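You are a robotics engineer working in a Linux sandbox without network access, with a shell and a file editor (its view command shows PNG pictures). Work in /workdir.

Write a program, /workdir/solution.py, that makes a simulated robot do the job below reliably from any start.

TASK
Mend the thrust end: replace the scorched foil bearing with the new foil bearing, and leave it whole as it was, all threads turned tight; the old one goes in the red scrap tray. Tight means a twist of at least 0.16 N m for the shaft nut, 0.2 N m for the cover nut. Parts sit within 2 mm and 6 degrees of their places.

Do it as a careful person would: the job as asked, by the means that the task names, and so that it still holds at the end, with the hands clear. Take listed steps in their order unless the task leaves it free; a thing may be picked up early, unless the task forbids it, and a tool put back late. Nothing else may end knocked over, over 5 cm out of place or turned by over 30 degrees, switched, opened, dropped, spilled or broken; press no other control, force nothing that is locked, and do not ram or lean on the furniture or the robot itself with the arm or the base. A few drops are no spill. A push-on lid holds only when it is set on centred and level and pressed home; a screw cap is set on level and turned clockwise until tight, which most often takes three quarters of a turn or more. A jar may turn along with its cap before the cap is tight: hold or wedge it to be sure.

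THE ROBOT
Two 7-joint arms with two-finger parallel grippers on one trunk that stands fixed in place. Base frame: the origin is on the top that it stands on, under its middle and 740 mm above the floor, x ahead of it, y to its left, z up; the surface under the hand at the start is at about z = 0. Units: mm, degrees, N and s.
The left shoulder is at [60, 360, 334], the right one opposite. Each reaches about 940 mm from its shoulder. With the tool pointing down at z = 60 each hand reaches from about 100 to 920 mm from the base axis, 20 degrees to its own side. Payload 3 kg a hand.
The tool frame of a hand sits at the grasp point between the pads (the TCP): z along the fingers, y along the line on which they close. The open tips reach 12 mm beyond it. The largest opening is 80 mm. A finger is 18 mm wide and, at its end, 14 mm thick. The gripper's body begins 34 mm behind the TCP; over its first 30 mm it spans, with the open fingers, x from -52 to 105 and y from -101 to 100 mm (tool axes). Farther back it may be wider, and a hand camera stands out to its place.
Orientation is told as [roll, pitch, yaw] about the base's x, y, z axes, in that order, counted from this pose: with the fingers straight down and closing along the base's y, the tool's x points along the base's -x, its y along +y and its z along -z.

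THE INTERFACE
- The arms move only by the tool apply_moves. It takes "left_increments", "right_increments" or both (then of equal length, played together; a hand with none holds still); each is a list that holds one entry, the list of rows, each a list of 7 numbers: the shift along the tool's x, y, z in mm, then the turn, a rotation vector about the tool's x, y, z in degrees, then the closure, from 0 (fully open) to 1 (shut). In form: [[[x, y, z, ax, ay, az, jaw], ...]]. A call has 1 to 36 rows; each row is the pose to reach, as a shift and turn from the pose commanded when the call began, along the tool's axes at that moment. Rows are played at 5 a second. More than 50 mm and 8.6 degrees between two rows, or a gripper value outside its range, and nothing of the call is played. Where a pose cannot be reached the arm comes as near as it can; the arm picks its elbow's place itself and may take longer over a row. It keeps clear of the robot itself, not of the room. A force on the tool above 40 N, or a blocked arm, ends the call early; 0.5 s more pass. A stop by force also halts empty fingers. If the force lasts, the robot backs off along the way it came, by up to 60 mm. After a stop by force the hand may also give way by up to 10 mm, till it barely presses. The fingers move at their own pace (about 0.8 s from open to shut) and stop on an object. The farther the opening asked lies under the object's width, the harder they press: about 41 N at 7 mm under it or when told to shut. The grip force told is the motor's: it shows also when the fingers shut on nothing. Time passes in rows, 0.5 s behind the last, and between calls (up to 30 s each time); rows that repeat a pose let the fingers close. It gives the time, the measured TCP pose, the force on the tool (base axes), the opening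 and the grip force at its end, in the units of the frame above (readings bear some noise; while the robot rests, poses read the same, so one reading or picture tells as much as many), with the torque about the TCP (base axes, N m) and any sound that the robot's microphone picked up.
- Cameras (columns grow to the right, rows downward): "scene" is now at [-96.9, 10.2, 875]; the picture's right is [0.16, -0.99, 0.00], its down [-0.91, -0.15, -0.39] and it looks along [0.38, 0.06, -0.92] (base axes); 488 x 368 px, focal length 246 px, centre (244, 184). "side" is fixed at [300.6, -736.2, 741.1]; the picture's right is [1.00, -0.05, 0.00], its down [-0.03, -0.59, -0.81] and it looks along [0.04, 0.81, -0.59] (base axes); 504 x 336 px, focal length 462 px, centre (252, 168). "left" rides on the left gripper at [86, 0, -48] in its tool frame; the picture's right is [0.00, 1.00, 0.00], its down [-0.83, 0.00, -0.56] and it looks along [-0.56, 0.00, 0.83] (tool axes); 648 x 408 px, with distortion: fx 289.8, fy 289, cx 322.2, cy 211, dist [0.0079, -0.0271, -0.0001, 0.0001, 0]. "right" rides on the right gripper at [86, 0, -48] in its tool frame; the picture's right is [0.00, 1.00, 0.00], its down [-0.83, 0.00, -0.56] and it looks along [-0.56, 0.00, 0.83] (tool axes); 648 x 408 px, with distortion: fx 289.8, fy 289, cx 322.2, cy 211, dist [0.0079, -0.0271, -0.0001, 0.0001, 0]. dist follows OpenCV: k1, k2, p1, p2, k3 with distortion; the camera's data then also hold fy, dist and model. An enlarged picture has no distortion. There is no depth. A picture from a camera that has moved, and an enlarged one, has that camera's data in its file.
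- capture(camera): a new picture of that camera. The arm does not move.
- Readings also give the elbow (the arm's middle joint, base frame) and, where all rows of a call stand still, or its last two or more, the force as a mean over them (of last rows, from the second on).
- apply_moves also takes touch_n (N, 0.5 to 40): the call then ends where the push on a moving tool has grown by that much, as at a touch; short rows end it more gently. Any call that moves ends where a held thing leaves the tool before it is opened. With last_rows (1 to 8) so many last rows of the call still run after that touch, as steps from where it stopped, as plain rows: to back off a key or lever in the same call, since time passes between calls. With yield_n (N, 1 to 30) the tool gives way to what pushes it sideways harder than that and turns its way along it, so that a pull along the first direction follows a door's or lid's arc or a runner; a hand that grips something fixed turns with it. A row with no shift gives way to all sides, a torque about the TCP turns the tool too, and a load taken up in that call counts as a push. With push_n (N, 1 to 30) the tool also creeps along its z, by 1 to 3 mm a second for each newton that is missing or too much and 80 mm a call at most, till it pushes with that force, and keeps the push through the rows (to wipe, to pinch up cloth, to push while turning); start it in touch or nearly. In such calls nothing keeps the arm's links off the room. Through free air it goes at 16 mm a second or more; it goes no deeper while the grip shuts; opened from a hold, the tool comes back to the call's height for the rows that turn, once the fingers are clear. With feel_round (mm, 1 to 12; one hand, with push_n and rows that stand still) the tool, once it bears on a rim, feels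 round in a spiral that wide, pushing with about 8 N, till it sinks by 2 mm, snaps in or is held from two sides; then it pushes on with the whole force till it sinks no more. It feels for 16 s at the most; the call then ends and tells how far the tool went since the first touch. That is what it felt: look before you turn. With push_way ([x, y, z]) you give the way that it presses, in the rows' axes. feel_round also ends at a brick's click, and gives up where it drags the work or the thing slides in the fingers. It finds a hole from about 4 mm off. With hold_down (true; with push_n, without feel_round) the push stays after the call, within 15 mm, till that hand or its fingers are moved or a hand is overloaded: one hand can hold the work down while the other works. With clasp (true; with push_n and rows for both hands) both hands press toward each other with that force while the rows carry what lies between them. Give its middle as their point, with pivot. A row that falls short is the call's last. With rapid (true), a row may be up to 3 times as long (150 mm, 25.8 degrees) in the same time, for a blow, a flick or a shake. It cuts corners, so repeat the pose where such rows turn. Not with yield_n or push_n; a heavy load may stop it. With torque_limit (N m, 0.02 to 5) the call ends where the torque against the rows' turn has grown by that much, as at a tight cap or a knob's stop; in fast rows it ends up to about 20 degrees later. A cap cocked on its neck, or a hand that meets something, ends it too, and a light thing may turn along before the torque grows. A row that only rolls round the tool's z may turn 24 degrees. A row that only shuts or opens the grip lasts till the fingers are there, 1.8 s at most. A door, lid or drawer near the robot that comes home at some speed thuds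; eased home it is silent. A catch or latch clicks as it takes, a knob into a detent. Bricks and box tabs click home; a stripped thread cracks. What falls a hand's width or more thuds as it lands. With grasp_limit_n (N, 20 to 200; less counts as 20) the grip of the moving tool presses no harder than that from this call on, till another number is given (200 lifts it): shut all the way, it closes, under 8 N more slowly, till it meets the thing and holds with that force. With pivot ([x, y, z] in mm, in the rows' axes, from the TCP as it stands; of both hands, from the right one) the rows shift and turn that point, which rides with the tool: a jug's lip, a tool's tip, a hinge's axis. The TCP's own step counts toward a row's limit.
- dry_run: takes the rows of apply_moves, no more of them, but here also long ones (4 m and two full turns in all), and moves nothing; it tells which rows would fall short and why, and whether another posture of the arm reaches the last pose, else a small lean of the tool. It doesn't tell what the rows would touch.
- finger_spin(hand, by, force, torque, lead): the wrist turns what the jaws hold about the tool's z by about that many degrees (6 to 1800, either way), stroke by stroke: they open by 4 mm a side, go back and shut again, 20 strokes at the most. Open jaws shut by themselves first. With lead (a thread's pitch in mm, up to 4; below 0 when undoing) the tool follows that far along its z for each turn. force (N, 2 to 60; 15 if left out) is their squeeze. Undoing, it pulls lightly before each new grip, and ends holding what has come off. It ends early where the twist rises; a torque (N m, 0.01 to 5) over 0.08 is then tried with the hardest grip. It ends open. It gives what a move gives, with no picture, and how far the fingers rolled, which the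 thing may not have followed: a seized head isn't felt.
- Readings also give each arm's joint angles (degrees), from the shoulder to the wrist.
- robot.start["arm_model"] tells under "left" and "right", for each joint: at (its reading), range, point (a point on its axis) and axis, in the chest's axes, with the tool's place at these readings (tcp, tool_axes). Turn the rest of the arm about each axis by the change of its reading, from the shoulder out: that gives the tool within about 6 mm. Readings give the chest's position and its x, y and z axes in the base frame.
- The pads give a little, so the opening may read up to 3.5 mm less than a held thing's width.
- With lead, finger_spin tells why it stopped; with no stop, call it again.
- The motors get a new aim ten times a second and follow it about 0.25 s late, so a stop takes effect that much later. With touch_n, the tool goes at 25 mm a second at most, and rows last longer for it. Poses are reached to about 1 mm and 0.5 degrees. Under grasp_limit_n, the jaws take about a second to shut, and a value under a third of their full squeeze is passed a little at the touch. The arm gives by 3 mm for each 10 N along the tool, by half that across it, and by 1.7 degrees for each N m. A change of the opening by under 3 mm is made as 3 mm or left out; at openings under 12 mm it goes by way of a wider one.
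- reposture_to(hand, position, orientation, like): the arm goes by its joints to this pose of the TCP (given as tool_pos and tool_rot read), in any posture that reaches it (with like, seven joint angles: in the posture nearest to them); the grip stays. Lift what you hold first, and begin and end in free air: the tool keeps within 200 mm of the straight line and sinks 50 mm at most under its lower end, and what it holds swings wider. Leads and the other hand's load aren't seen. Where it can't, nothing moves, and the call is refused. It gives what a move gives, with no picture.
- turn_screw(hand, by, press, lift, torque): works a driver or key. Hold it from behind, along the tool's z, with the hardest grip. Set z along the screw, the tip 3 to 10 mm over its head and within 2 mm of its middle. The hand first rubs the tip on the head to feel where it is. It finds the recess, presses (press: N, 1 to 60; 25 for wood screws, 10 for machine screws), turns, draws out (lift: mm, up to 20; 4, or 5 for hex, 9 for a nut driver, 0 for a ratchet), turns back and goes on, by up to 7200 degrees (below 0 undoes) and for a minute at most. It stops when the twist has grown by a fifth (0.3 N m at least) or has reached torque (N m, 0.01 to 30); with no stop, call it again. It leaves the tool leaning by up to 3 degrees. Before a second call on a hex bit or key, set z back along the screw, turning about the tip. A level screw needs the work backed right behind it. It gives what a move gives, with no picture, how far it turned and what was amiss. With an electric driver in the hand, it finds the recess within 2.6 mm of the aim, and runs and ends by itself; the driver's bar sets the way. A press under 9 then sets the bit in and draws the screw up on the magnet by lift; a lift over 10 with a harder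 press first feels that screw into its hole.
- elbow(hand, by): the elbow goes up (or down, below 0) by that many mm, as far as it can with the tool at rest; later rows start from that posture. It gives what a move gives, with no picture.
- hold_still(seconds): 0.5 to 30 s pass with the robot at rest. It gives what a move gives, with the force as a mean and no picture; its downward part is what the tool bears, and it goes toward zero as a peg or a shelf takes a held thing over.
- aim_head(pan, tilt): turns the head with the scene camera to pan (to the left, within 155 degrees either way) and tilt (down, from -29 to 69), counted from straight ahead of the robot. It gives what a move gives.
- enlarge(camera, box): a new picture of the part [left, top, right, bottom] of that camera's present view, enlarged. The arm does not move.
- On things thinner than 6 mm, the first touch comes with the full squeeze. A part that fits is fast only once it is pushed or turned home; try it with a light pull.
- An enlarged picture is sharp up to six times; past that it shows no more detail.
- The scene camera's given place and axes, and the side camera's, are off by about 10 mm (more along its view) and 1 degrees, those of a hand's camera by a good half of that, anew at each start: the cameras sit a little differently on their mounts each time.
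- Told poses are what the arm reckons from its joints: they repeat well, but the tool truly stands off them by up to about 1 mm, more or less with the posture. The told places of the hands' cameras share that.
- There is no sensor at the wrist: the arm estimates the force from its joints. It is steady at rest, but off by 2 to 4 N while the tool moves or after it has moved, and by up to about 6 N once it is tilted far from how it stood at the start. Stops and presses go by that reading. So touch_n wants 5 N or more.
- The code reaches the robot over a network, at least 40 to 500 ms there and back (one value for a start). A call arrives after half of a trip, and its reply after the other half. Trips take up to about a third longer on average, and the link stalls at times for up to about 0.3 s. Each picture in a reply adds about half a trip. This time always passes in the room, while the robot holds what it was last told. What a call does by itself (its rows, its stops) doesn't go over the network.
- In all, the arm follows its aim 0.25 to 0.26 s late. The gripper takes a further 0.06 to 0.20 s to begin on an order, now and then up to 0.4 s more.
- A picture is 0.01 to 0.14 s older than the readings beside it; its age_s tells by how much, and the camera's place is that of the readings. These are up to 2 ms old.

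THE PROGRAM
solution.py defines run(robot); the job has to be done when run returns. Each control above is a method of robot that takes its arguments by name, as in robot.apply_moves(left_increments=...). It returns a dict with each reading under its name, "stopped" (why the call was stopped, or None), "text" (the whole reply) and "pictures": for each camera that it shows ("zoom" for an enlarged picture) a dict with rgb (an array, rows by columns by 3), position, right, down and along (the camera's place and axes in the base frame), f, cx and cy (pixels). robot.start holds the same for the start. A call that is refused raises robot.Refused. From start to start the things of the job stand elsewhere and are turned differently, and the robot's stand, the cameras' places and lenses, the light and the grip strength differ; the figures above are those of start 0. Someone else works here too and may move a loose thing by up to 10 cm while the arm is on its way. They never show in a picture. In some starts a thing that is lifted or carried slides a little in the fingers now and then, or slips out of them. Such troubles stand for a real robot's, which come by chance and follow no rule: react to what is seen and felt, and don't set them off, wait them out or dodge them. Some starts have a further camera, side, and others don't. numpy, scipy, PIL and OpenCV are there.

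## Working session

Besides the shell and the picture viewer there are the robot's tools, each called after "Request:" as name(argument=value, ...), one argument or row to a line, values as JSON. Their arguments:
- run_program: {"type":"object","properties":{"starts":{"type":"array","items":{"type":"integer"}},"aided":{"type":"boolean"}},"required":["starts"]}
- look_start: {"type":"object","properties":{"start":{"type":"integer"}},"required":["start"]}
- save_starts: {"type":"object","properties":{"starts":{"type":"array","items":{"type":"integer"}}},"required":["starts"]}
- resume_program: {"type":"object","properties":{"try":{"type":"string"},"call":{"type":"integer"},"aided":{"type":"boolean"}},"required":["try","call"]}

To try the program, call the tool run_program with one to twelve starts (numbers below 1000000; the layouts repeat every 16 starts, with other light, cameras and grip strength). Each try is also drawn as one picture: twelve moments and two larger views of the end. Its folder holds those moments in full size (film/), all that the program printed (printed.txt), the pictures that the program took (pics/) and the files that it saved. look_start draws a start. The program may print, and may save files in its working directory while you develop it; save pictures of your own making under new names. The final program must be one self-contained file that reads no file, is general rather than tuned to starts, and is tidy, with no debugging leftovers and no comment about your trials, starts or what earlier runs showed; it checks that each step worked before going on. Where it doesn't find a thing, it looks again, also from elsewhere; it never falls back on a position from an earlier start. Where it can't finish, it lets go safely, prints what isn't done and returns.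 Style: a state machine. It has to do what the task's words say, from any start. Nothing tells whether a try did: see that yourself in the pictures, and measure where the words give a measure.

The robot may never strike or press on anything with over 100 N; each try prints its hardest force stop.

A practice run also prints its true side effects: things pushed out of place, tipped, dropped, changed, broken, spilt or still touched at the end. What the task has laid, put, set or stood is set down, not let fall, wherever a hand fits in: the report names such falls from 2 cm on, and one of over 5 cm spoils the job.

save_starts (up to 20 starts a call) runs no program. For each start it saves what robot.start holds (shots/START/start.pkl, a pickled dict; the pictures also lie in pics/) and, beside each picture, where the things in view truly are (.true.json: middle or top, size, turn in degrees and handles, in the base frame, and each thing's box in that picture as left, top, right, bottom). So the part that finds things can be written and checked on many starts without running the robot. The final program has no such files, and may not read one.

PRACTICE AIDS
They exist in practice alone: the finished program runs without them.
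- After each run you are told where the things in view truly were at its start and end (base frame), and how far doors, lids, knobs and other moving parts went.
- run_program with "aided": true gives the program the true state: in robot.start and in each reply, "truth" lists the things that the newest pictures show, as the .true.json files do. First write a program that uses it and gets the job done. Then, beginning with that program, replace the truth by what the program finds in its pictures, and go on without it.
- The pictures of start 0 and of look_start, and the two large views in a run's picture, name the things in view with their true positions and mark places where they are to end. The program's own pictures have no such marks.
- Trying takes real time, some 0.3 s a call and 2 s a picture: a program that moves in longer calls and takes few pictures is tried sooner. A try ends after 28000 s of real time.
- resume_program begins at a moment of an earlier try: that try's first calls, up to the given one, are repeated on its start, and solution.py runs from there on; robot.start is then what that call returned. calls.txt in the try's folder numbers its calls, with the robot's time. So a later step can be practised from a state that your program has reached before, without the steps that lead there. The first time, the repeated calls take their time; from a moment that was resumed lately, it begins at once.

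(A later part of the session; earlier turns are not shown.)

```bash
cd /workdir; cat dev/src/00_head.py dev/src/10_view.py dev/src/20_shapes.py
```

```text
"""Mend the thrust end: swap the scorched foil bearing for the new one and build the end up again.

Units are mm, degrees and N, in the robot's base frame. A tool pose is the vector
[x, y, z, yaw, lean about x, lean about y]; its yaw is not wrapped, so it follows the wrist's range.
"""
from collections import Counter
from enum import Enum, auto
from typing import NamedTuple

import cv2
import numpy as np
from scipy.optimize import least_squares
from scipy.spatial.transform import Rotation

UP = np.array([0.0, 0.0, 1.0])
TOOL_DOWN = np.diag([-1.0, 1.0, -1.0])
NO_MOUNT = np.zeros(6)


def turn(vector):
    """Matrix of a rotation vector in degrees."""
    return Rotation.from_rotvec(vector, degrees=True).as_matrix()


def heading(vector):
    return np.degrees(np.arctan2(vector[1], vector[0]))


def slant(axis):
    """Angle between a unit vector and the vertical."""
    return np.degrees(np.arccos(np.clip(axis[..., 2], -1, 1)))


def direction(angle):
    angle = np.radians(angle)
    return np.stack([np.cos(angle), np.sin(angle), np.zeros_like(angle)], -1)


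def gap(a, b):
    """Level distance between two places."""
    return np.linalg.norm(np.asarray(a)[..., :2] - np.asarray(b)[..., :2], axis=-1)


def lattice(*axes):
    return np.stack(np.meshgrid(*axes, indexing="ij"), -1).reshape(-1, len(axes))


def disc(radius):
    """Round kernel; the radius is in cells."""
    return cv2.getStructuringElement(cv2.MORPH_ELLIPSE, (2 * int(round(radius)) + 1,) * 2)


class Frame:
    """Where a thing is: the middle of its foot, and its axes."""

    def __init__(self, place, axes=np.eye(3)):
        self.place, self.axes = np.array(place, float), np.array(axes, float)

    def __matmul__(self, other):
        return Frame(self.outward(other.place), self.axes @ other.axes)

    def turned(self, angle):
        return Frame(self.place, self.axes @ turn(angle * UP))

    def inverse(self):
        return Frame(-self.place @ self.axes, self.axes.T)

    def outward(self, points):
        return np.asarray(points, float) @ self.axes.T + self.place

    def inward(self, points):
        return (np.asarray(points, float) - self.place) @ self.axes

    @property
    def yaw(self):
        return heading(self.axes[:, 0])

    @property
    def tilt(self):
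        return slant(self.axes[:, 2])


# ------------------------------------------------------------------ pictures

class View:
    """A picture and its camera. `mount` corrects the told camera pose (mm and degrees, camera axes)."""

    def __init__(self, picture, mount=NO_MOUNT, tool=None, opening=0.0):
        self.picture, self.tool, self.opening = picture, tool, opening
        self.rgb = picture["rgb"]
        told = Rotation.from_matrix(np.column_stack([picture[k] for k in ("right", "down", "along")]))
        self.camera = Frame(picture["position"], told.as_matrix()) @ Frame(mount[:3], turn(mount[3:]))
        self.focal = np.array([picture["f"], picture.get("fy", picture["f"])])
        self.centre = np.array([picture["cx"], picture["cy"]]) - 0.5
        self.k1, self.k2 = picture.get("dist", (0.0, 0.0))[:2]
        self.size = np.array(self.rgb.shape[1::-1])
        self._edges = {}

    def remounted(self, mount):
        return View(self.picture, mount, self.tool, self.opening)

    def project(self, points):
        local = self.camera.inward(points)
        flat = local[..., :2] / np.maximum(local[..., 2:], 1e-3)
        r2 = np.minimum(flat[..., :1] ** 2 + flat[..., 1:] ** 2, 2.0)
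        return flat * (1 + r2 * (self.k1 + r2 * self.k2)) * self.focal + self.centre

    def shows(self, points, border=3):
        pixels = self.project(points)
        return ((pixels >= border) & (pixels <= self.size - 1 - border)).all(-1)

    def pixel_size(self, point):
        return max(self.camera.inward(point)[2], 1.0) / self.focal[0]

    def sample(self, image, points):
        """Values of an image of this view's size at a two-way array of points; zero outside it."""
        pixels = np.clip(self.project(points), -9, 9999).astype(np.float32)
        return cv2.remap(image, pixels[..., 0], pixels[..., 1], cv2.INTER_LINEAR)

    def covered(self, clouds):
        """Mask of the pixels that lie within the outline of any of these point clouds."""
        mask = np.zeros(self.rgb.shape[:2], np.float32)
        for cloud in clouds:
            if self.shows(cloud).any():
                cv2.fillConvexPoly(mask, cv2.convexHull(self.project(cloud).astype(np.int32)), 1.0)
        return mask

    def fingers(self):
        """Point clouds round the two fingers."""
        return [self.tool.outward(lattice([-11, 11], side * (self.opening / 2 + np.array([0, 24])), [-25, -5, 13]))
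                for side in (-1, 1)]

    def tones(self, blur):
        return cv2.GaussianBlur(np.log(self.rgb.astype(np.float32) + 12), (0, 0), blur)

    def edges(self, blur):
        """Structure tensor (xx, xy, yy) of the colour gradient, scaled to the height of a step."""
        if blur not in self._edges:
            gx, gy = (cv2.Sobel(self.tones(blur), cv2.CV_32F, d, 1 - d, scale=0.31 * blur) for d in (1, 0))
            self._edges[blur] = np.dstack([(a * b).mean(-1) for a, b in ((gx, gx), (gx, gy), (gy, gy))])
        return self._edges[blur]

    def colours(self):
        """Masks of the colours that matter, judged against the brown top in the same wide picture."""
        tones = self.tones(0.7)
        warm, pink, light = tones[..., 0] - tones[..., 2], tones[..., 0] - tones[..., 1], tones.mean(-1)
        brown = (warm > 0.25) & (pink > 0.3 * warm) & (pink < 0.75 * warm)
        if brown.mean() > 0.02:
            warm, pink, light = (c - np.median(c[brown]) for c in (warm, pink, light))
        else:
            warm, pink, light = warm - 0.5, pink - 0.24, light - np.median(light)
        rose = pink - 0.48 * warm
        tensor = self.edges(1.5)
        smooth = tensor[..., 0] + tensor[..., 2] < 0.15 ** 2
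        grey = (abs(warm + 0.5) < 0.3) & (abs(rose) < 0.11)
        masks = {
            "top": smooth & (abs(warm) < 0.25) & (abs(rose) < 0.07) & (light > -0.7),
            "red": (rose > 0.14) & (warm > 0.1),
            "green": (rose < -0.13) & (warm < -0.25),
            "blue": warm < -0.9,
            "dark": (warm < -0.15) & (warm > -0.95) & (light < -0.25),
            "pale": grey & (light > 0),
            "metal": grey & smooth,
        }
        return {name: mask.astype(np.float32) for name, mask in masks.items()}


# ------------------------------------------------------------------ shapes, and fitting them to pictures

def arc(radius, z, x=0.0, y=0.0, start=0.0, end=360.0):
    count = max(int((end - start) / 360 * (28 + 2.5 * radius)), 3)
    return radius * direction(np.linspace(start, end, count)) + [x, y, z]


def rounded(corners, z):
    """Closed outline around a ring of (x, y, radius) circles, in steps of about 2 mm."""
    rim = np.vstack([arc(r, z, x, y) for x, y, r in corners])
    rim = rim[cv2.convexHull(rim[:, :2].astype(np.float32), returnPoints=False)[:, 0]]
    rim = np.vstack([rim, rim[:1]])
    along = np.r_[0, np.cumsum(np.linalg.norm(np.diff(rim, axis=0), axis=1))]
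    steps = np.linspace(0, along[-1], int(along[-1] / 2))
    return np.column_stack([np.interp(steps, along, c) for c in rim.T])


def rims(profile):
    return [arc(r, z) for r, z in profile]


class Shape:
    """A turned body, given by its (radius, height) profile and the lines that show on it.

    tilts: how it may come to rest besides upright; paint: (colour, inner radius, outer radius, height)
    of the rings by which it is spotted.
    """
    CELL = 0.1

    def __init__(self, profile, lines, tilts, paint=(), is_round=True):
        self.profile, self.tilts, self.paint, self.is_round = np.array(profile, float), (0, *tilts), paint, is_round
        self.points = np.vstack([(line[1:] + line[:-1]) / 2 for line in lines])
        self.tangents = np.vstack([np.diff(line, axis=0) for line in lines])
        self.radius, self.height = gap(self.points, (0, 0)).max(), self.points[:, 2].max()
        self.middle = self.height / 2 * UP
        section = np.zeros((int(self.height / self.CELL) + 9, int(self.radius / self.CELL) + 9), np.uint8)
        cv2.fillPoly(section, [np.round(self.profile / self.CELL).astype(np.int32) + [0, 4]], 1)
        self.section = cv2.erode(section, disc(2)) > 0

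    def postures(self, place, tilts):
        """The frames in which the shape may lie on a place, at each of these tilts."""
        frames = []
        for tilt in tilts:
            level = tilt in (0, 180)
            yaws = [0] if level and self.is_round else range(0, 180 if level else 360, 20)
            for yaw, roll in lattice(yaws, [0] if level or self.is_round else [-20, 0, 20]):
                axes = turn(yaw * UP) @ turn([tilt, 0, 0]) @ turn(roll * UP)
                frames.append(Frame(place - axes @ self.middle * [1, 1, 0] - (self.points @ axes[2]).min() * UP, axes))
        return frames

    def contains(self, points):
        row = np.clip(points[..., 2] / self.CELL + 4.5, 0, self.section.shape[0] - 1).astype(int)
        column = np.minimum(gap(points, (0, 0)) / self.CELL + 0.5, self.section.shape[1] - 1).astype(int)
        return self.section[row, column]

    def outline(self, frame, view):
        """The edge points that the view shows of this shape, and their normals in the picture."""
        eye = frame.inward(view.camera.place)
        points, tangents = [self.points], [self.tangents]
        for (r, z0), (r1, z1) in zip(self.profile[:-1], self.profile[1:]):
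            if r == r1 and z0 - z1 > 3 and gap(eye, (0, 0)) > 1.5 * r:
                heights = np.arange(z1 + 0.5, z0, max(1.0, (z0 - z1) / 16))[:, None] * UP
                for side in (-1, 1):
                    points.append(r * direction(heading(eye) + side * np.degrees(np.arccos(r / gap(eye, (0, 0))))) + heights)
                    tangents.append(np.tile(UP, (len(heights), 1)))
        points, tangents = np.vstack(points), np.vstack(tangents)
        sight = (eye - points) / np.linalg.norm(eye - points, axis=1, keepdims=True)
        rays = points[:, None] + sight[:, None] * np.geomspace(0.5, 70, 60)[:, None]
        seen = ~self.contains(rays).any(1) & view.shows(frame.outward(points))
        if view.tool is not None:
            x, y, z = np.moveaxis(view.tool.inward(frame.outward(rays)), -1, 0)
            seen &= ~((abs(x) < 9.5) & (abs(y) > view.opening / 2 - 0.3) & (z < 12.5)
                      & (abs(y) < view.opening / 2 + 15)).any(1)
        points, tangents = frame.outward(points[seen]), tangents[seen] @ frame.axes.T
        along = view.project(points + 0.02 * tangents) - view.project(points)
        along /= np.linalg.norm(along, axis=1, keepdims=True) + 1e-12
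        return points, np.column_stack([-along[:, 1], along[:, 0]])


FAIR_MATCH, GOOD_MATCH, SURE_MATCH = 0.2, 0.28, 0.38
STUD_OFFSET = 53.0
STUD_TOP, SHAFT_TOP, HOUSING_TOP, HOUSING_RADIUS = 146.2, 116.8, 70.0, 66.0
PLATE_HALF, PLATE_TOP, FLANGE_TOP, FIXTURE_TOP = 85.0, 8.0, 128.0, 152.0


def thumb_nut(bore):
    profile = [(bore + 1, 0), (bore, 1), (bore, 14), (bore + 1, 15), (12, 15), (13, 14), (13, 6), (8, 6), (8, 0)]
    return Shape(profile, rims(profile), (50, 90, 180))


def foil_bearing(marks):
    profile = [(7.6, 0), (7.6, 30), (25, 30), (25, 16), (17.5, 16), (17.5, 0)]
    return Shape(profile, rims(profile) + [arc(r, 30) for r in marks], (65, 90, 180), [("green", 12, 23, 30)])


def thrust_runner():
    profile = [(7.3, 0), (7.3, 19), (8.3, 20), (11, 20), (12, 19), (12, 6), (26, 6), (27, 5), (27, 1), (26, 0)]
    return Shape(profile, rims(profile), (135, 180))


def thrust_cover():
    knob = [(11.5, 80), (12.9, 78.5), (12.9, 58)]
    flange = [rounded([(-STUD_OFFSET, 0, 13), (0, 0, 35), (STUD_OFFSET, 0, 13)], 58),
              arc(3.5, 58, -STUD_OFFSET), arc(3.5, 58, STUD_OFFSET)]
    return Shape([(0, 0), (0, 80), *knob, (33.5, 58), (33.5, 0)], rims(knob) + flange + [arc(33.5, 0)], (88, 135),
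                 [("dark", 0, 10, 80), ("blue", 22, 32, 58)], is_round=False)


COVER, RUNNER, COVER_NUT, SHAFT_NUT = thrust_cover(), thrust_runner(), thumb_nut(3.3), thumb_nut(4.3)
OLD_BEARING, NEW_BEARING = foil_bearing((10.9, 14.8, 18.1, 21.1, 24.0)), foil_bearing((10.9, 24.0))


def match(view, points, normals, pivot, moves, blur):
    """How well the outline lies on edges after each of the moves (shift and small turn about pivot)."""
    if len(points) < 20:
        return np.zeros(len(moves))
    turns = Rotation.from_rotvec(moves[:, 3:], degrees=True).as_matrix()
    moved = (points - pivot) @ turns.transpose(0, 2, 1) + (pivot + moves[:, :3])[:, None]
    xx, xy, yy = np.moveaxis(view.sample(view.edges(blur), moved), -1, 0)
    nx, ny = normals.T.astype(np.float32)
    across = np.maximum(xx * nx * nx + 2 * xy * nx * ny + yy * ny * ny, 0)
    strength = np.sqrt(across) - np.sqrt(np.maximum(xx + yy - across, 0))
    return np.sqrt(np.clip(strength, 0, 0.8)).mean(1)


def fit(views, shape, guesses, span, axes=np.eye(3)):
    """Best frame of the shape near any of the guesses, and how well it matches (0 to 0.9).

    span: how far to search along and about `axes`, in mm and degrees (10 at most); zero holds that freedom.
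    """
    span = np.array(span, float)
    per_mm = np.r_[1, 1, 1, [np.degrees(1 / shape.radius)] * 3]
    random = np.random.default_rng(0)

    def rank(frame, outlines, moves, width, stride):
        """The best frame and its match, and the moves in order of merit, with edges blurred to `width` mm."""
        pivot = frame.outward(shape.height * UP)
        in_base = np.hstack([moves[:, :3] @ axes.T, moves[:, 3:] @ axes.T])
        scores = np.zeros(len(moves))
        for view, (points, normals) in zip(views, outlines):
            blur = float(np.clip(1.4 ** np.round(np.log(width / view.pixel_size(pivot)) / np.log(1.4)), 1, 8))
            for k in range(0, len(moves), 2000):
                scores[k:k + 2000] += match(view, points[::stride], normals[::stride], pivot, in_base[k:k + 2000], blur)
        order = np.argsort(-scores)
        shift, spin = in_base[order[0], :3], turn(in_base[order[0], 3:])
        best = Frame(pivot + shift + spin @ (frame.place - pivot), spin @ frame.axes)
        return best, scores[order[0]] / len(views), moves[order]

    def refine(frame):
        for width in (0.4 * step, 0.12):
            outlines = [shape.outline(frame, view) for view in views]
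            mean, spread = np.zeros(6), np.diag((per_mm * 2 * width * (span > 0)) ** 2)
            for _ in range(9):
                moves = np.vstack([mean, random.multivariate_normal(mean, spread, 40 * np.count_nonzero(span) + 1)])
                best, score, moves = rank(frame, outlines, moves * (span > 0), width, 2 if width > 0.12 else 1)
                elite = moves[:len(moves) // 6 + 1]
                spread = 0.3 * spread + 0.7 * (elite - mean).T @ (elite - mean) / len(elite)
                mean = elite.mean(0)
            frame = best
        return frame, score

    step = 0.7
    while np.prod(2 * np.floor(span / per_mm / step) + 1) > 9000 / len(guesses) ** 0.4:
        step *= 1.15
    grid = lattice(*[np.arange(-n, n + 1) for n in np.floor(span / per_mm / step)]) * per_mm * step
    rough = [rank(guess, [shape.outline(guess, view) for view in views], grid, 0.6 * step, 3)[:2] for guess in guesses]
    return best_of(refine(frame) for frame, _ in sorted(rough, key=lambda found: -found[1])[:6])


def best_of(fits):
    return max(fits, key=lambda found: found[1])


def calibrate(views, anchor, features, mount):
    """The camera's mount and the frame `anchor` that best explain the views, and the mean miss in mm.

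    features: (shape, frame) of the things that are fixed in the anchor's frame.
    """
    def moved(change):
        return Frame(anchor.place + [*change[:2], 0], turn(change[2] * UP) @ anchor.axes)

    def misses(values):
        frame = moved(values[6:])
        off = [(view.remounted(values[:6]).project(frame.outward(top)) - pixel) * view.pixel_size(frame.outward(top))
               for view, top, pixel in sightings]
        return np.concatenate([*off, values * np.repeat([0.02, 0.15, 0.001], 3)])

    values = np.r_[mount, 0, 0, 0]
    for span in (18, 2.5):
        sightings = []
        for view in (view.remounted(values[:6]) for view in views):
            for shape, local in features:
                frame, top = moved(values[6:]) @ local, shape.height * UP
                if view.shows(frame.outward(top), 25):
                    frame, score = fit([view], shape, [frame], [span, span, 0, 0, 0, 0])
                    if score > FAIR_MATCH:
                        sightings.append((view, local.outward(top), view.project(frame.outward(top))))
        if len(sightings) < max(4, len(views) * len(features) / 2):
            return mount, anchor, np.inf
        values = least_squares(misses, values, loss="soft_l1", f_scale=0.3).x
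    return values[:6], moved(values[6:]), abs(misses(values)[:-9]).mean()
```

```bash
cd /workdir; cat dev/src/30_bench.py dev/src/40_arm.py
```

```text
# ------------------------------------------------------------------ the bench top

CELL = 2.5
BENCH_LOW, BENCH_HIGH = np.array([-60.0, -700.0]), np.array([780.0, 700.0])
BENCH_SHAPE = tuple(((BENCH_HIGH - BENCH_LOW) / CELL).astype(int))
CELLS = np.dstack([BENCH_LOW + CELL * np.dstack(np.indices(BENCH_SHAPE)), np.zeros(BENCH_SHAPE)])
TALLEST = 300.0
MARGINS = (3, 6, 10, 15, 22, 30)
TRAY_HALF, TRAY_RIM, TRAY_FLOOR = np.array([65.0, 60.0]), 35.0, 4.0
EASEL_HALF, EASEL_LEAN, EASEL_TOP = np.array([96.5, 210.0]), 134.0, 265.0


def cell_of(points):
    index = np.round((np.asarray(points)[..., :2] - BENCH_LOW) / CELL).astype(int)
    return np.clip(index[..., 0], 0, BENCH_SHAPE[0] - 1), np.clip(index[..., 1], 0, BENCH_SHAPE[1] - 1)


def ring_mean(image, inner, outer):
    reach = int(outer / CELL)
    radii = CELL * np.hypot(*(np.indices((2 * reach + 1,) * 2) - reach))
    kernel = ((radii >= inner) & (radii <= outer)).astype(np.float32)
    return cv2.filter2D(image, -1, kernel / kernel.sum(), borderType=cv2.BORDER_CONSTANT)


def standing_out(view, ground, level, inner):
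    """For each cell, a weight that grows with the bare `ground` round it, from the radius `inner` on."""
    return 0.4 + 0.6 * np.minimum(ring_mean(view.sample(ground, CELLS + level * UP), inner, inner + 20) / 0.35, 1)


def peaks(scores, spacing, count):
    """The cells with the highest scores in any view, ranked by all views together, and those scores."""
    best, votes = np.max(scores, 0), sum(cv2.dilate(score.astype(np.float32), disc(5)) for score in scores)
    found = []
    for _ in range(count):
        near = best * (gap(CELLS, CELLS.reshape(-1, 3)[votes.argmax()]) < 25) * (votes > 0)
        if near.max() > 0.2:
            found.append((CELLS.reshape(-1, 3)[near.argmax()], near.max()))
            votes[gap(CELLS, found[-1][0]) < spacing] = 0
    return found


def spot(views, shape, level=0.0):
    """Likely places of a shape that stands upright at a level, by its colours, the best first."""
    scores = []
    for view in views:
        colours = view.colours()
        score = standing_out(view, colours["top"], 0, 1.5 * PLATE_HALF if level else shape.radius + 12)
        for colour, inner, outer, z in shape.paint:
            score *= ring_mean(view.sample(colours[colour], CELLS + (level + z) * UP), inner, outer)
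        scores.append(score)
    return [place + level * UP for place, _ in peaks(scores, 2 * shape.radius + 15, 4)]


def tray_points(margin):
    return lattice(*(np.linspace(-half, half, 6) for half in TRAY_HALF + margin), [1, TRAY_RIM - 1])


def easel_points(margin):
    """The leaflet on its easel: a card that leans back over a flat foot."""
    (x, y), (up, across) = EASEL_HALF + margin, lattice(np.linspace(0, 1, 9), np.linspace(-1, 1, 11)).T
    card = np.column_stack([up * (EASEL_LEAN + 2 * margin) - x, across * y, up * EASEL_TOP])
    return np.vstack([card, lattice(np.linspace(-x, x, 6), np.linspace(-y, y, 8), [2])])


def lay_over(views, masks, solid, low, high):
    """The level frame, with (x, y, yaw) from low to high, in which a solid best fills the masks, and how well."""
    points = np.vstack([solid(-4), solid(4)])
    weights = np.repeat([2, -1.2], len(points) // 2) / len(points)
    best, spans = np.add(high, low) / 2, np.subtract(high, low) / 2
    for step in (28, 8, 4, 1.5):
        steps = np.array([step, step, np.degrees(step / gap(points, (0, 0)).max())])
        tries = best + lattice(*[np.arange(-n, n + 1) for n in np.round(spans / steps)]) * steps
        clouds = points @ turn(tries[:, 2:] * UP).transpose(0, 2, 1) + (tries * [1, 1, 0])[:, None]
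        scores = np.array([view.sample(mask, clouds) @ weights for view, mask in zip(views, masks)])
        best, spans = tries[scores.sum(0).argmax()], 2.5 * steps
    return Frame(best * [1, 1, 0]).turned(best[2]), scores[:, scores.sum(0).argmax()]


def tray_in(views):
    """The red tray's frame as these views show it, or None."""
    masks = [view.colours()["red"] for view in views]
    fits = [lay_over(views, masks, tray_points, (*BENCH_LOW, yaw - 40), (*BENCH_HIGH, yaw + 40)) for yaw in (0, 90)]
    frame, scores = max(fits, key=lambda found: found[1].sum())
    return frame if scores.max() > 0.38 else None


def easel_in(views):
    """The frame of the leaflet's easel, which faces the robot, as these views show it, or None."""
    masks = [colours["pale"] - colours["top"] for colours in (view.colours() for view in views)]
    frame, scores = lay_over(views, masks, easel_points, (250, -500, -60), (BENCH_HIGH[0], 500, 60))
    return frame if np.median(scores) > 0.15 else None


def carve(views, known):
    """Where the top is bare, and how high unknown things may stand on it.

    Space is empty wherever some view looks through it at the bare top or at one of the `known` point clouds.
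    """
    cells = CELLS[::2, ::2]
    levels = np.arange(0, TALLEST + 1, 15)
    bare = np.zeros(BENCH_SHAPE, bool)
    empty = np.zeros((len(levels), *cells.shape[:2]), bool)
    for view in views:
        top = cv2.morphologyEx(view.colours()["top"], cv2.MORPH_OPEN, disc(4))
        bare |= view.sample(top, CELLS) > 0.5
        clear = cv2.dilate(np.maximum(top, view.covered(known)), disc(2))
        for k, z in enumerate(levels):
            empty[k] |= view.sample(clear, cells + z * UP) > 0.5
    empty[-1] = True
    heights = cv2.medianBlur(levels[empty.argmax(0)].astype(np.float32), 3)
    return bare, np.kron(heights, np.ones((2, 2), np.float32))


# ------------------------------------------------------------------ the arms

MOST_ROWS = 36
WIDEST = 80.0
ROLL_RANGE = 150.0
PITCHES = np.arange(-30.0, 51, 10)                  # beyond these the hand's body meets the bench
FINGERTIPS = lattice([-9, 9], [0], [12])
PLAY = np.array([0.6, 0.6, 0.8, 0.4, 0.4, 0.4])     # how far the tool may rest from its aim


class Trouble(Exception):
    """A step did not work; the text says what was seen or felt."""


def pose_at(place, yaw, lean=(0, 0)):
    return np.array([*place, yaw, *lean], float)


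def at_height(pose, z):
    return np.array([*pose[:2], z, *pose[3:]])


def tool_axes(poses):
    lean = np.concatenate([poses[..., 4:], np.zeros_like(poses[..., :1])], -1)
    return turn(lean) @ turn(poses[..., 3:4] * UP) @ TOOL_DOWN


def pose_of(tool, near_yaw):
    hinge = np.cross(tool.axes[:, 2], UP)
    sine = np.linalg.norm(hinge)
    lean = hinge / max(sine, 1e-12) * np.degrees(np.arctan2(sine, -tool.axes[2, 2]))
    yaw = heading((turn(-lean) @ tool.axes @ TOOL_DOWN)[:, 0])
    return pose_at(tool.place, yaw + 360 * np.round((near_yaw - yaw) / 360), lean[:2])


def hand_points(opening):
    """The underside of fingers, palm, camera and flange, in tool axes."""
    finger = [(x, side * (opening / 2 + y), z) for x in (-9, 0, 9) for side in (-1, 1)
              for y, z in ((0, 12), (7, 12), (14, 12), (20, -10), (27, -25))]
    length = np.linspace(-101, 101, 35)
    flange = lattice(np.arange(-45, 46, 5.0), np.arange(-45, 46, 5.0), [-108])
    return np.vstack([finger, lattice(np.linspace(-23, 23, 9), length, [-34]), lattice([-29, 29], length, [-70]),
                      lattice(np.linspace(-53, -27, 6), np.linspace(-18, 18, 7), [-45]),
                      lattice(np.linspace(70, 108, 7), np.linspace(-14, 14, 5), [-50]),
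                      lattice(np.linspace(27, 70, 8), [-4, 4], [-72]),
                      flange[(gap(flange, (0, 0)) < 48) & (abs(flange[:, 0]) > 25)]])


class Arm:
    """One arm with its hand and camera. `aim` is the pose last commanded, `pose` the one last measured."""

    def __init__(self, robot, name):
        start = robot.start
        self.robot, self.name, self.side = robot, name, 1 if name == "right" else -1
        model = start["arm_model"][name]
        self.shoulder = Frame(start["chest position"], np.transpose(start["chest axes"])).outward(model["point"][0])
        self.wrist_middle = np.mean(model["range"][6])
        self.read(start)
        self.aim, self.opening = self.pose.copy(), WIDEST
        self.first_tool, self.first_picture = self.tool, start["pictures"][name]
        self.mount, self.calibrated = NO_MOUNT, False
        self.load, self.parked = None, False
        rest = self.shoulder * [1, 1, 0] + 540 * direction(-105.0 * self.side) + 500 * UP
        self.rest = pose_at(rest, self.middle_yaw(rest))

    def read(self, reply):
        value = lambda key: np.array(reply[f"{self.name}_{key}"], float)
        axes = Rotation.from_euler("xyz", value("tool_rot"), degrees=True).as_matrix() @ TOOL_DOWN
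        self.tool = Frame(value("tool_pos"), axes)
        self.pose = pose_of(self.tool, self.azimuth(self.tool.place) - self.side * value("joint angles")[6])
        self.force, self.twist, self.width = value("contact_force"), value("ft_torque")[2], value("gripper_width")

    def azimuth(self, place):
        return heading(np.asarray(place)[:2] - self.shoulder[:2])

    def middle_yaw(self, place):
        return self.azimuth(place) - self.side * self.wrist_middle

    def stances(self, place, pitches=(0,), phase=0.0):
        """Poses at a place for all yaws of the wrist, each pitched about the line on which the fingers close."""
        middle = phase + 10 * np.round((self.middle_yaw(place) - phase) / 10)
        yaw, pitch = lattice(middle + np.arange(-ROLL_RANGE, ROLL_RANGE + 1, 10), pitches).T
        return np.column_stack([np.tile(place, (len(yaw), 1)), yaw, pitch[:, None] * direction(yaw + 90)[:, :2]])

    def body(self, poses, opening):
        """Points of hand, load, wrist and forearm for each of the poses."""
        points = hand_points(opening)
        if self.load is not None:
            points = np.vstack([points, self.load.in_hand.outward(self.load.shape.points[::3])])
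        axes = tool_axes(poses)
        hand = points @ axes.transpose(0, 2, 1) + poses[:, None, :3]
        inward, aside = lattice(np.arange(0, 301, 25.0), np.linspace(-1, 1, 9)).T
        back = direction(heading((self.shoulder - poses[:, :3]).T))[:, None]
        wrist = ((poses[:, :3] - 152 * axes[:, :, 2])[:, None] + inward[:, None] * back
                 + (aside * np.interp(inward, (0, 50), (50, 130)))[:, None] * np.cross(UP, back)
                 + 0.5 * np.maximum(inward - 160, 0)[:, None] * UP)
        return np.concatenate([hand, wrist], 1)

    def stretch(self, poses):
        """Distance from the shoulder to the wrist's centre."""
        top = poses[:, :3] - 207 * tool_axes(poses)[:, :, 2] - self.shoulder
        return np.hypot(gap(top, (0, 0)) - 88, top[:, 2])

    def path(self, start, goals, step, angle):
        """Poses through the goals, swinging round the shoulder, at most `step` mm and `angle` degrees apart."""
        poses = []
        for goal in goals:
            a, b = (np.array([gap(p, self.shoulder), self.azimuth(p), *p[2:]]) for p in (start, goal))
            change = b - a
            length = np.linalg.norm([change[0], np.radians(change[1]) * max(a[0], b[0]), change[2]])
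            count = int(np.ceil(max(length / step, (abs(change[3]) + np.hypot(*change[4:])) / angle, 1e-3)))
            for radius, azimuth, *rest in a + change * np.arange(1, count + 1)[:, None] / count:
                poses.append(np.array([*(self.shoulder + radius * direction(azimuth))[:2], *rest]))
            start = goal
        return poses

    def rows(self, poses):
        base = Frame(self.aim[:3], tool_axes(self.aim))
        rows, last = [], np.zeros(3)
        for pose in poses:
            vector = Rotation.from_matrix(base.axes.T @ tool_axes(pose)).as_rotvec(degrees=True)
            axis = vector / max(np.linalg.norm(vector), 1e-9)
            last = vector + 360 * axis * np.round((last - vector) @ axis / 360)
            rows.append(np.round([*base.inward(pose[:3]), *last, 1 - self.opening / WIDEST], 4).tolist())
        return {f"{self.name}_increments": [rows]}

    def reaches(self, goals):
        for coarseness in (1, 1.5, 2.5, 4):
            poses = self.path(self.aim, goals, 50 * coarseness, 15 * coarseness)
            if len(poses) <= MOST_ROWS:
                break
        try:
            return "every row is in reach" in self.robot.dry_run(**self.rows(poses))["text"]
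        except self.robot.Refused:
            return False

    def play(self, poses, **options):
        """Run through the poses. True if a touch that was asked for ended the run; any other stop is Trouble."""
        for first in range(0, len(poses), MOST_ROWS):
            part = poses[first:first + MOST_ROWS]
            reply = self.robot.apply_moves(**self.rows(part), **options)
            self.read(reply)
            stop = reply["stopped"] or ("out of reach" if "out of reach" in reply["text"] else "")
            if "as much as was asked" in stop:
                self.aim = at_height(part[-1], self.pose[2])
                return True
            if stop and ("feel_round" not in options or "left the tool" in stop or "its limit" in stop):
                self.aim = self.pose.copy()
                raise Trouble(stop.split("): ")[-1].split(";")[0].split(" (")[0])
            self.aim = self.pose.copy() if "push_n" in options else part[-1].copy()
        return False

    def move(self, *goals):
        """Move through free air. Rows count from the aim, so its drift from the measured pose is taken out."""
        poses = self.path(self.aim, goals, 30 if self.load else 45, 8.2)
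        self.play(poses + poses[-1:])
        drift = self.pose - self.aim
        self.aim += drift - 0.75 * np.clip(drift, -PLAY, PLAY)

    def slide_to(self, z, step=2.0):
        """Go straight up or down, `step` mm a row, whatever holds the tool back."""
        poses = self.path(self.aim, [at_height(self.aim, z)], step, 8.2)
        self.play(poses + poses[-1:])

    def feel_down(self, z, step=1.4):
        """Go straight down to z, slowly. True if the tool met something first."""
        return self.play(self.path(self.aim, [at_height(self.aim, z)], step, 8.2), touch_n=8)

    def set_opening(self, opening):
        self.opening = opening
        self.play([self.aim, self.aim])

    def roll(self, opening, yaw, z):
        """Bring the fingers to the opening, then roll the hand to the yaw and on to the height z."""
        self.opening = opening
        poses = self.path(self.aim, [pose_at((*self.aim[:2], z), yaw, self.aim[4:])], 1, 23.5)
        self.play([self.aim] + poses + poses[-1:])

    def holds(self, part):
        return abs(self.width - part.grip.width) < 3.5

    def look(self, point=None, radius=None):
        """A view from the hand: whole, or enlarged to about `radius` mm round a point."""
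        if point is None:
            reply = self.robot.capture(camera=self.name)
        else:
            lens = View(self.first_picture, self.mount)
            point = self.first_tool.outward(self.tool.inward(point))
            half = lens.size / 2 * np.clip(radius / lens.pixel_size(point) / (lens.size[1] / 2), 1 / 6, 1)
            middle = np.clip(lens.project(point), half, lens.size - half)
            reply = self.robot.enlarge(camera=self.name, box=[int(v) for v in (*(middle - half), *(middle + half))])
        return View(reply["pictures"][self.name if point is None else "zoom"], self.mount, self.tool, self.width)
```

```bash
cd /workdir; cat dev/src/50_room.py
```

```text
# ------------------------------------------------------------------ what stands where, and ways round it

HOME, PERCHED, HELD = "in its seat", "on its post, but not home", "in the hand"
LOOSE, SCRAPPED, LOST = "lying loose", "in the scrap tray", "not found"
ON_POST = (HOME, PERCHED)
THREAD_LENGTH, THREAD_PITCH = 7.0, 1.0


class Grip(NamedTuple):
    height: float       # of the grasp point over the part's foot
    width: float        # of the fingers on the part
    opening: float      # of the fingers clear of it


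class Part:
    """A part of the job.

    seat: its foot in the fixture's frame; entry: the foot's height where it first meets its post;
    grips: how to take it upright and, where that differs, when it has tumbled; twist: how tight a nut has to be.
    A held part is `askew` if it may not sit straight in the fingers.
    """

    def __init__(self, name, shape, seat, entry, grips, twist=None, status=HOME):
        self.name, self.shape, self.seat, self.entry = name, shape, np.array(seat, float), entry
        self.grips, self.twist, self.status = grips, twist, status
        self.frame, self.in_hand, self.askew = None, None, False
        self.rest = self.seat[2] + (THREAD_LENGTH if twist else 0)

    @property
    def grip(self):
        return self.grips[-1 if self.frame.tilt > 40 else 0]

    @property
    def cloud(self):
        return self.frame.outward(self.shape.points)


def block(frame, half, top):
    return frame.outward(lattice([-half[0], half[0]], [-half[1], half[1]], [0, top]))


def distance_to_segment(points, a, b):
    along = np.clip((points - a) @ (b - a) / ((b - a) @ (b - a)), 0, 1)
    return np.linalg.norm(points - a - along[..., None] * (b - a), axis=-1)


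class Room:
    """The bench as known so far. It judges hand poses by the room they leave and finds the ways between them."""

    def __init__(self, arms, head, parts):
        self.parts = parts
        self.fixture = self.tray = self.easel = None
        self.bare = np.zeros(BENCH_SHAPE, bool)
        self.unknown = np.full(BENCH_SHAPE, TALLEST, np.float32)
        self.robot_parts = [(np.zeros(3), 100 * UP, 55), (100 * UP, np.array(head, float), 30)]
        for arm in arms:
            foot = arm.shoulder * [1, 1, 0]
            self.robot_parts += [(foot, arm.shoulder + 40 * UP, 65), (foot + [0, 0, 45], foot + [-70, 0, 45], 92)]
        self.by_robot = self.robot_gap(CELLS) < 75

    def robot_gap(self, points):
        return np.min([distance_to_segment(points, a, b) - radius for a, b, radius in self.robot_parts], 0)

    def survey(self, views):
        """Map the bare top and all that stands on it beside the things of the job."""
        known = [block(part.frame, [part.shape.radius + 3] * 2, part.shape.height) for part in self.loose_parts()]
        if self.tray:
            known.append(block(self.tray, TRAY_HALF + 4, TRAY_RIM))
        if self.fixture:
            known.append(np.vstack([*self.fixture_clouds(), block(self.fixture, (68, 35), FIXTURE_TOP)]))
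        self.bare, self.unknown = carve(views, known)
        self.unknown[self.by_robot | (CELLS[..., 0] < 30)] = 0
        self.easel = easel_in(views)
        if self.easel:
            slack, local = 5 if self.fixture else 25, self.easel.inward(CELLS)[..., :2]
            card = np.minimum((local[..., 0] + EASEL_HALF[0] + slack) / EASEL_LEAN, 1) * (EASEL_TOP + 5)
            self.unknown = np.maximum(self.unknown, card * (abs(local) < EASEL_HALF + slack).all(-1), dtype=np.float32)

    def fixture_clouds(self):
        """Point clouds round the housing and round its plate."""
        housing = np.vstack([arc(HOUSING_RADIUS + 3, z) for z in (PLATE_TOP, HOUSING_TOP)])
        return [self.fixture.outward(housing), block(self.fixture, [PLATE_HALF + 2] * 2, PLATE_TOP + 5)]

    def in_tray(self, points, border=0):
        return (abs(self.tray.inward(points)[..., :2]) < TRAY_HALF - border).all(-1)

    def loose_parts(self):
        return [part for part in self.parts if part.status in (LOOSE, SCRAPPED)]

    def heights(self, without=None):
        heights = self.unknown.copy()

        def rise(where, z):
            heights[where] = np.maximum(heights[where], z)

        if self.fixture:
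            x, y, _ = np.moveaxis(abs(self.fixture.inward(CELLS)), -1, 0)
            rise(np.maximum(x, y) < PLATE_HALF, PLATE_TOP)
            rise(np.hypot(x - PLATE_HALF + 13, y - PLATE_HALF + 13) < 10, PLATE_TOP + 9)
            rise(np.hypot(x, y) < HOUSING_RADIUS, HOUSING_TOP)
            rise(np.hypot(x, y) < 8, SHAFT_TOP)
            rise(np.hypot(x - STUD_OFFSET, y) < 4, STUD_TOP)
        if self.tray:
            rise(self.in_tray(CELLS, -2) & ~self.in_tray(CELLS, 7), TRAY_RIM)
        for part in self.parts:
            if part is not without and part.frame and part.status not in (HELD, LOST):
                cells, levels = np.column_stack(cell_of(part.cloud)[::-1]).astype(np.int32), np.round(part.cloud[:, 2])
                for z in np.unique(levels):
                    rise(cv2.fillConvexPoly(np.zeros(BENCH_SHAPE, np.uint8), cv2.convexHull(cells[levels >= z]), 1) > 0, z)
        return heights

    def margins(self, body, above, without):
        """For each pose's body, the largest of MARGINS by which it clears all that stands higher than `above`."""
        heights, cells = self.heights(without), cell_of(body)
        margins = np.zeros(len(body))
        for margin in MARGINS:
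            under = cv2.dilate(heights, disc(margin / CELL))[cells]
            margins[((body[..., 2] > under + 2) | (under <= above + 1)).all(1)] = margin
        return margins

    def clear_heights(self, arm, poses):
        """For each pose, the height of the grasp point at which the arm passes over everything."""
        body = arm.body(poses, max(arm.opening, arm.width))
        under = cv2.dilate(self.heights(), disc(15 / CELL))[cell_of(body)]
        return (under - body[..., 2]).max(1) + poses[:, 2] + 18

    def route(self, arm, goal):
        """Straight up, across on a taut line over all that is in the way, and straight down to the goal."""
        if gap(arm.aim, goal) < 4 and abs(arm.aim[3:] - goal[3:]).max() < 3:
            return [at_height(goal, max(goal[2], arm.aim[2])), goal]
        poses = np.array([arm.aim] + arm.path(arm.aim, [goal], 15, 8))
        poses[:, 2] = np.maximum(poses[:, 2], self.clear_heights(arm, poses))
        corners = [0]
        while corners[-1] < len(poses) - 1:
            ahead = np.arange(corners[-1] + 1, len(poses))
            corners.append(ahead[np.argmax((poses[ahead, 2] - poses[corners[-1], 2] - 0.5) / (ahead - corners[-1]))])
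        return [poses[0], *poses[corners], poses[-1], goal]

    def choose(self, arm, poses, costs, opening, above=0.0, without=None, tries=30):
        """The best of the poses that leaves room round the hand and that the arm can get to from above, or None."""
        body = arm.body(poses, opening)
        margins, stretch = self.margins(body, above, without), arm.stretch(poses)
        costs = (costs + np.interp(margins, (3, 10, 30), (60, 22, 0)) + 0.03 * abs(poses[:, 3] - arm.aim[3])
                 + 0.7 * np.maximum(65 - self.robot_gap(body[:, ::5]).min(1), 0)
                 + np.maximum(215 - stretch, 0) + np.maximum(stretch - 690, 0))
        costs[(margins == 0) | (stretch < 185) | (stretch > 730) | (body[..., 2].min(1) < -1)] = np.inf
        for _ in range(tries):
            best = costs.argmin()
            if np.isinf(costs[best]):
                break
            pose = poses[best]
            if arm.reaches(self.route(arm, at_height(pose, pose[2] + 90)) + [pose]):
                return pose
            costs[(abs(poses - pose) <= [20, 20, 20, 12, 7, 7]).all(1)] += 15
            costs[best] = np.inf
        return None

    def free_spots(self, part, arms):
        """Bare places to stand a part on, near the fixture and well within the reach of these arms."""
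        cells, radius = CELLS[::4, ::4], part.shape.radius
        room, headroom = (CELL * cv2.distanceTransform(free.astype(np.uint8), cv2.DIST_L2, 5)[::4, ::4]
                          for free in (self.bare, self.unknown < 45))
        good = (room > radius + 25) & (gap(cells, self.fixture.place) > 135 + radius) & (self.robot_gap(cells) > 120)
        good &= gap(cells, self.tray.place) > 120 + radius
        for other in self.loose_parts():
            good &= gap(cells, other.frame.place) > radius + other.shape.radius + 50
        for arm in arms:
            good &= (gap(cells, arm.shoulder) > 290) & (gap(cells, arm.shoulder) < 600)
        costs = (gap(cells, self.fixture.place) + 1.5 * np.maximum(radius + 140 - headroom, 0)
                 + 1.5 * np.maximum(200 - self.robot_gap(cells), 0))
        while good.any():
            place = cells[good][costs[good].argmin()]
            good &= gap(cells, place) > 45
            yield place

    def is_bare(self, view, place, carried):
        """Whether a wide view from the hand that carries a part still shows the bare top round a place."""
        top = view.colours()["top"]
        shown = 1 - view.covered([*view.fingers(), (view.tool @ carried.in_hand).outward(carried.shape.points)])
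        seen = view.sample(cv2.erode(shown, disc(8)), CELLS) > 0.9
        seen &= gap(CELLS, place) < carried.shape.radius + 25
        covered = seen & (view.sample(top, CELLS) < 0.5)
        if covered.sum() * CELL ** 2 < 250:
            return True
        self.bare &= ~covered
        return False

    def hints(self, view, part):
        """Places where a wide view shows something that may be the lost part, the likeliest first."""
        colours, fixture, shape = view.colours(), self.fixture, part.shape
        on_housing = gap(CELLS, fixture.place) < HOUSING_RADIUS
        on_plate = (abs(fixture.inward(CELLS)[..., :2]) < PLATE_HALF).all(-1)
        on_bench = np.where(self.bare | self.in_tray(CELLS), 1, 0.6) * (~on_plate & (self.unknown < 45))
        standing = [other for other in self.parts if other.status not in (HELD, LOST)]
        known = view.fingers() + [other.cloud for other in standing]
        easel = [self.easel.outward(easel_points(5))] if self.easel else []
        grounds = [(0, np.maximum(colours["top"], colours["red"]), on_bench, known + self.fixture_clouds() + easel),
                   (PLATE_TOP, colours["metal"] * colours["dark"], on_plate & ~on_housing, known + self.fixture_clouds()[:1]),
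                   (HOUSING_TOP, colours["metal"] * colours["pale"], on_housing, known)]
        if any(other.shape is COVER and other.status == HOME for other in standing):
            grounds.append((FLANGE_TOP, colours["blue"], on_housing & (gap(CELLS, fixture.place) > 22), view.fingers()))
        found = []
        for level, ground, where, others in grounds:
            strange = (1 - ground) * (1 - cv2.dilate(view.covered(others), disc(2)))
            score = ring_mean(view.sample(strange, CELLS + level * UP + shape.middle), 0, min(shape.radius, 40))
            score *= standing_out(view, ground, level, shape.radius + 10) * where
            score *= 0.5 + 0.5 * np.exp(-gap(CELLS, part.frame.place) / 200)
            found += [(place + (level or TRAY_FLOOR * self.in_tray(place, 8)) * UP, value)
                      for place, value in peaks([score], shape.radius + 15, 3)]
        return [place for place, _ in sorted(found, key=lambda hint: -hint[1])[:5]]
```

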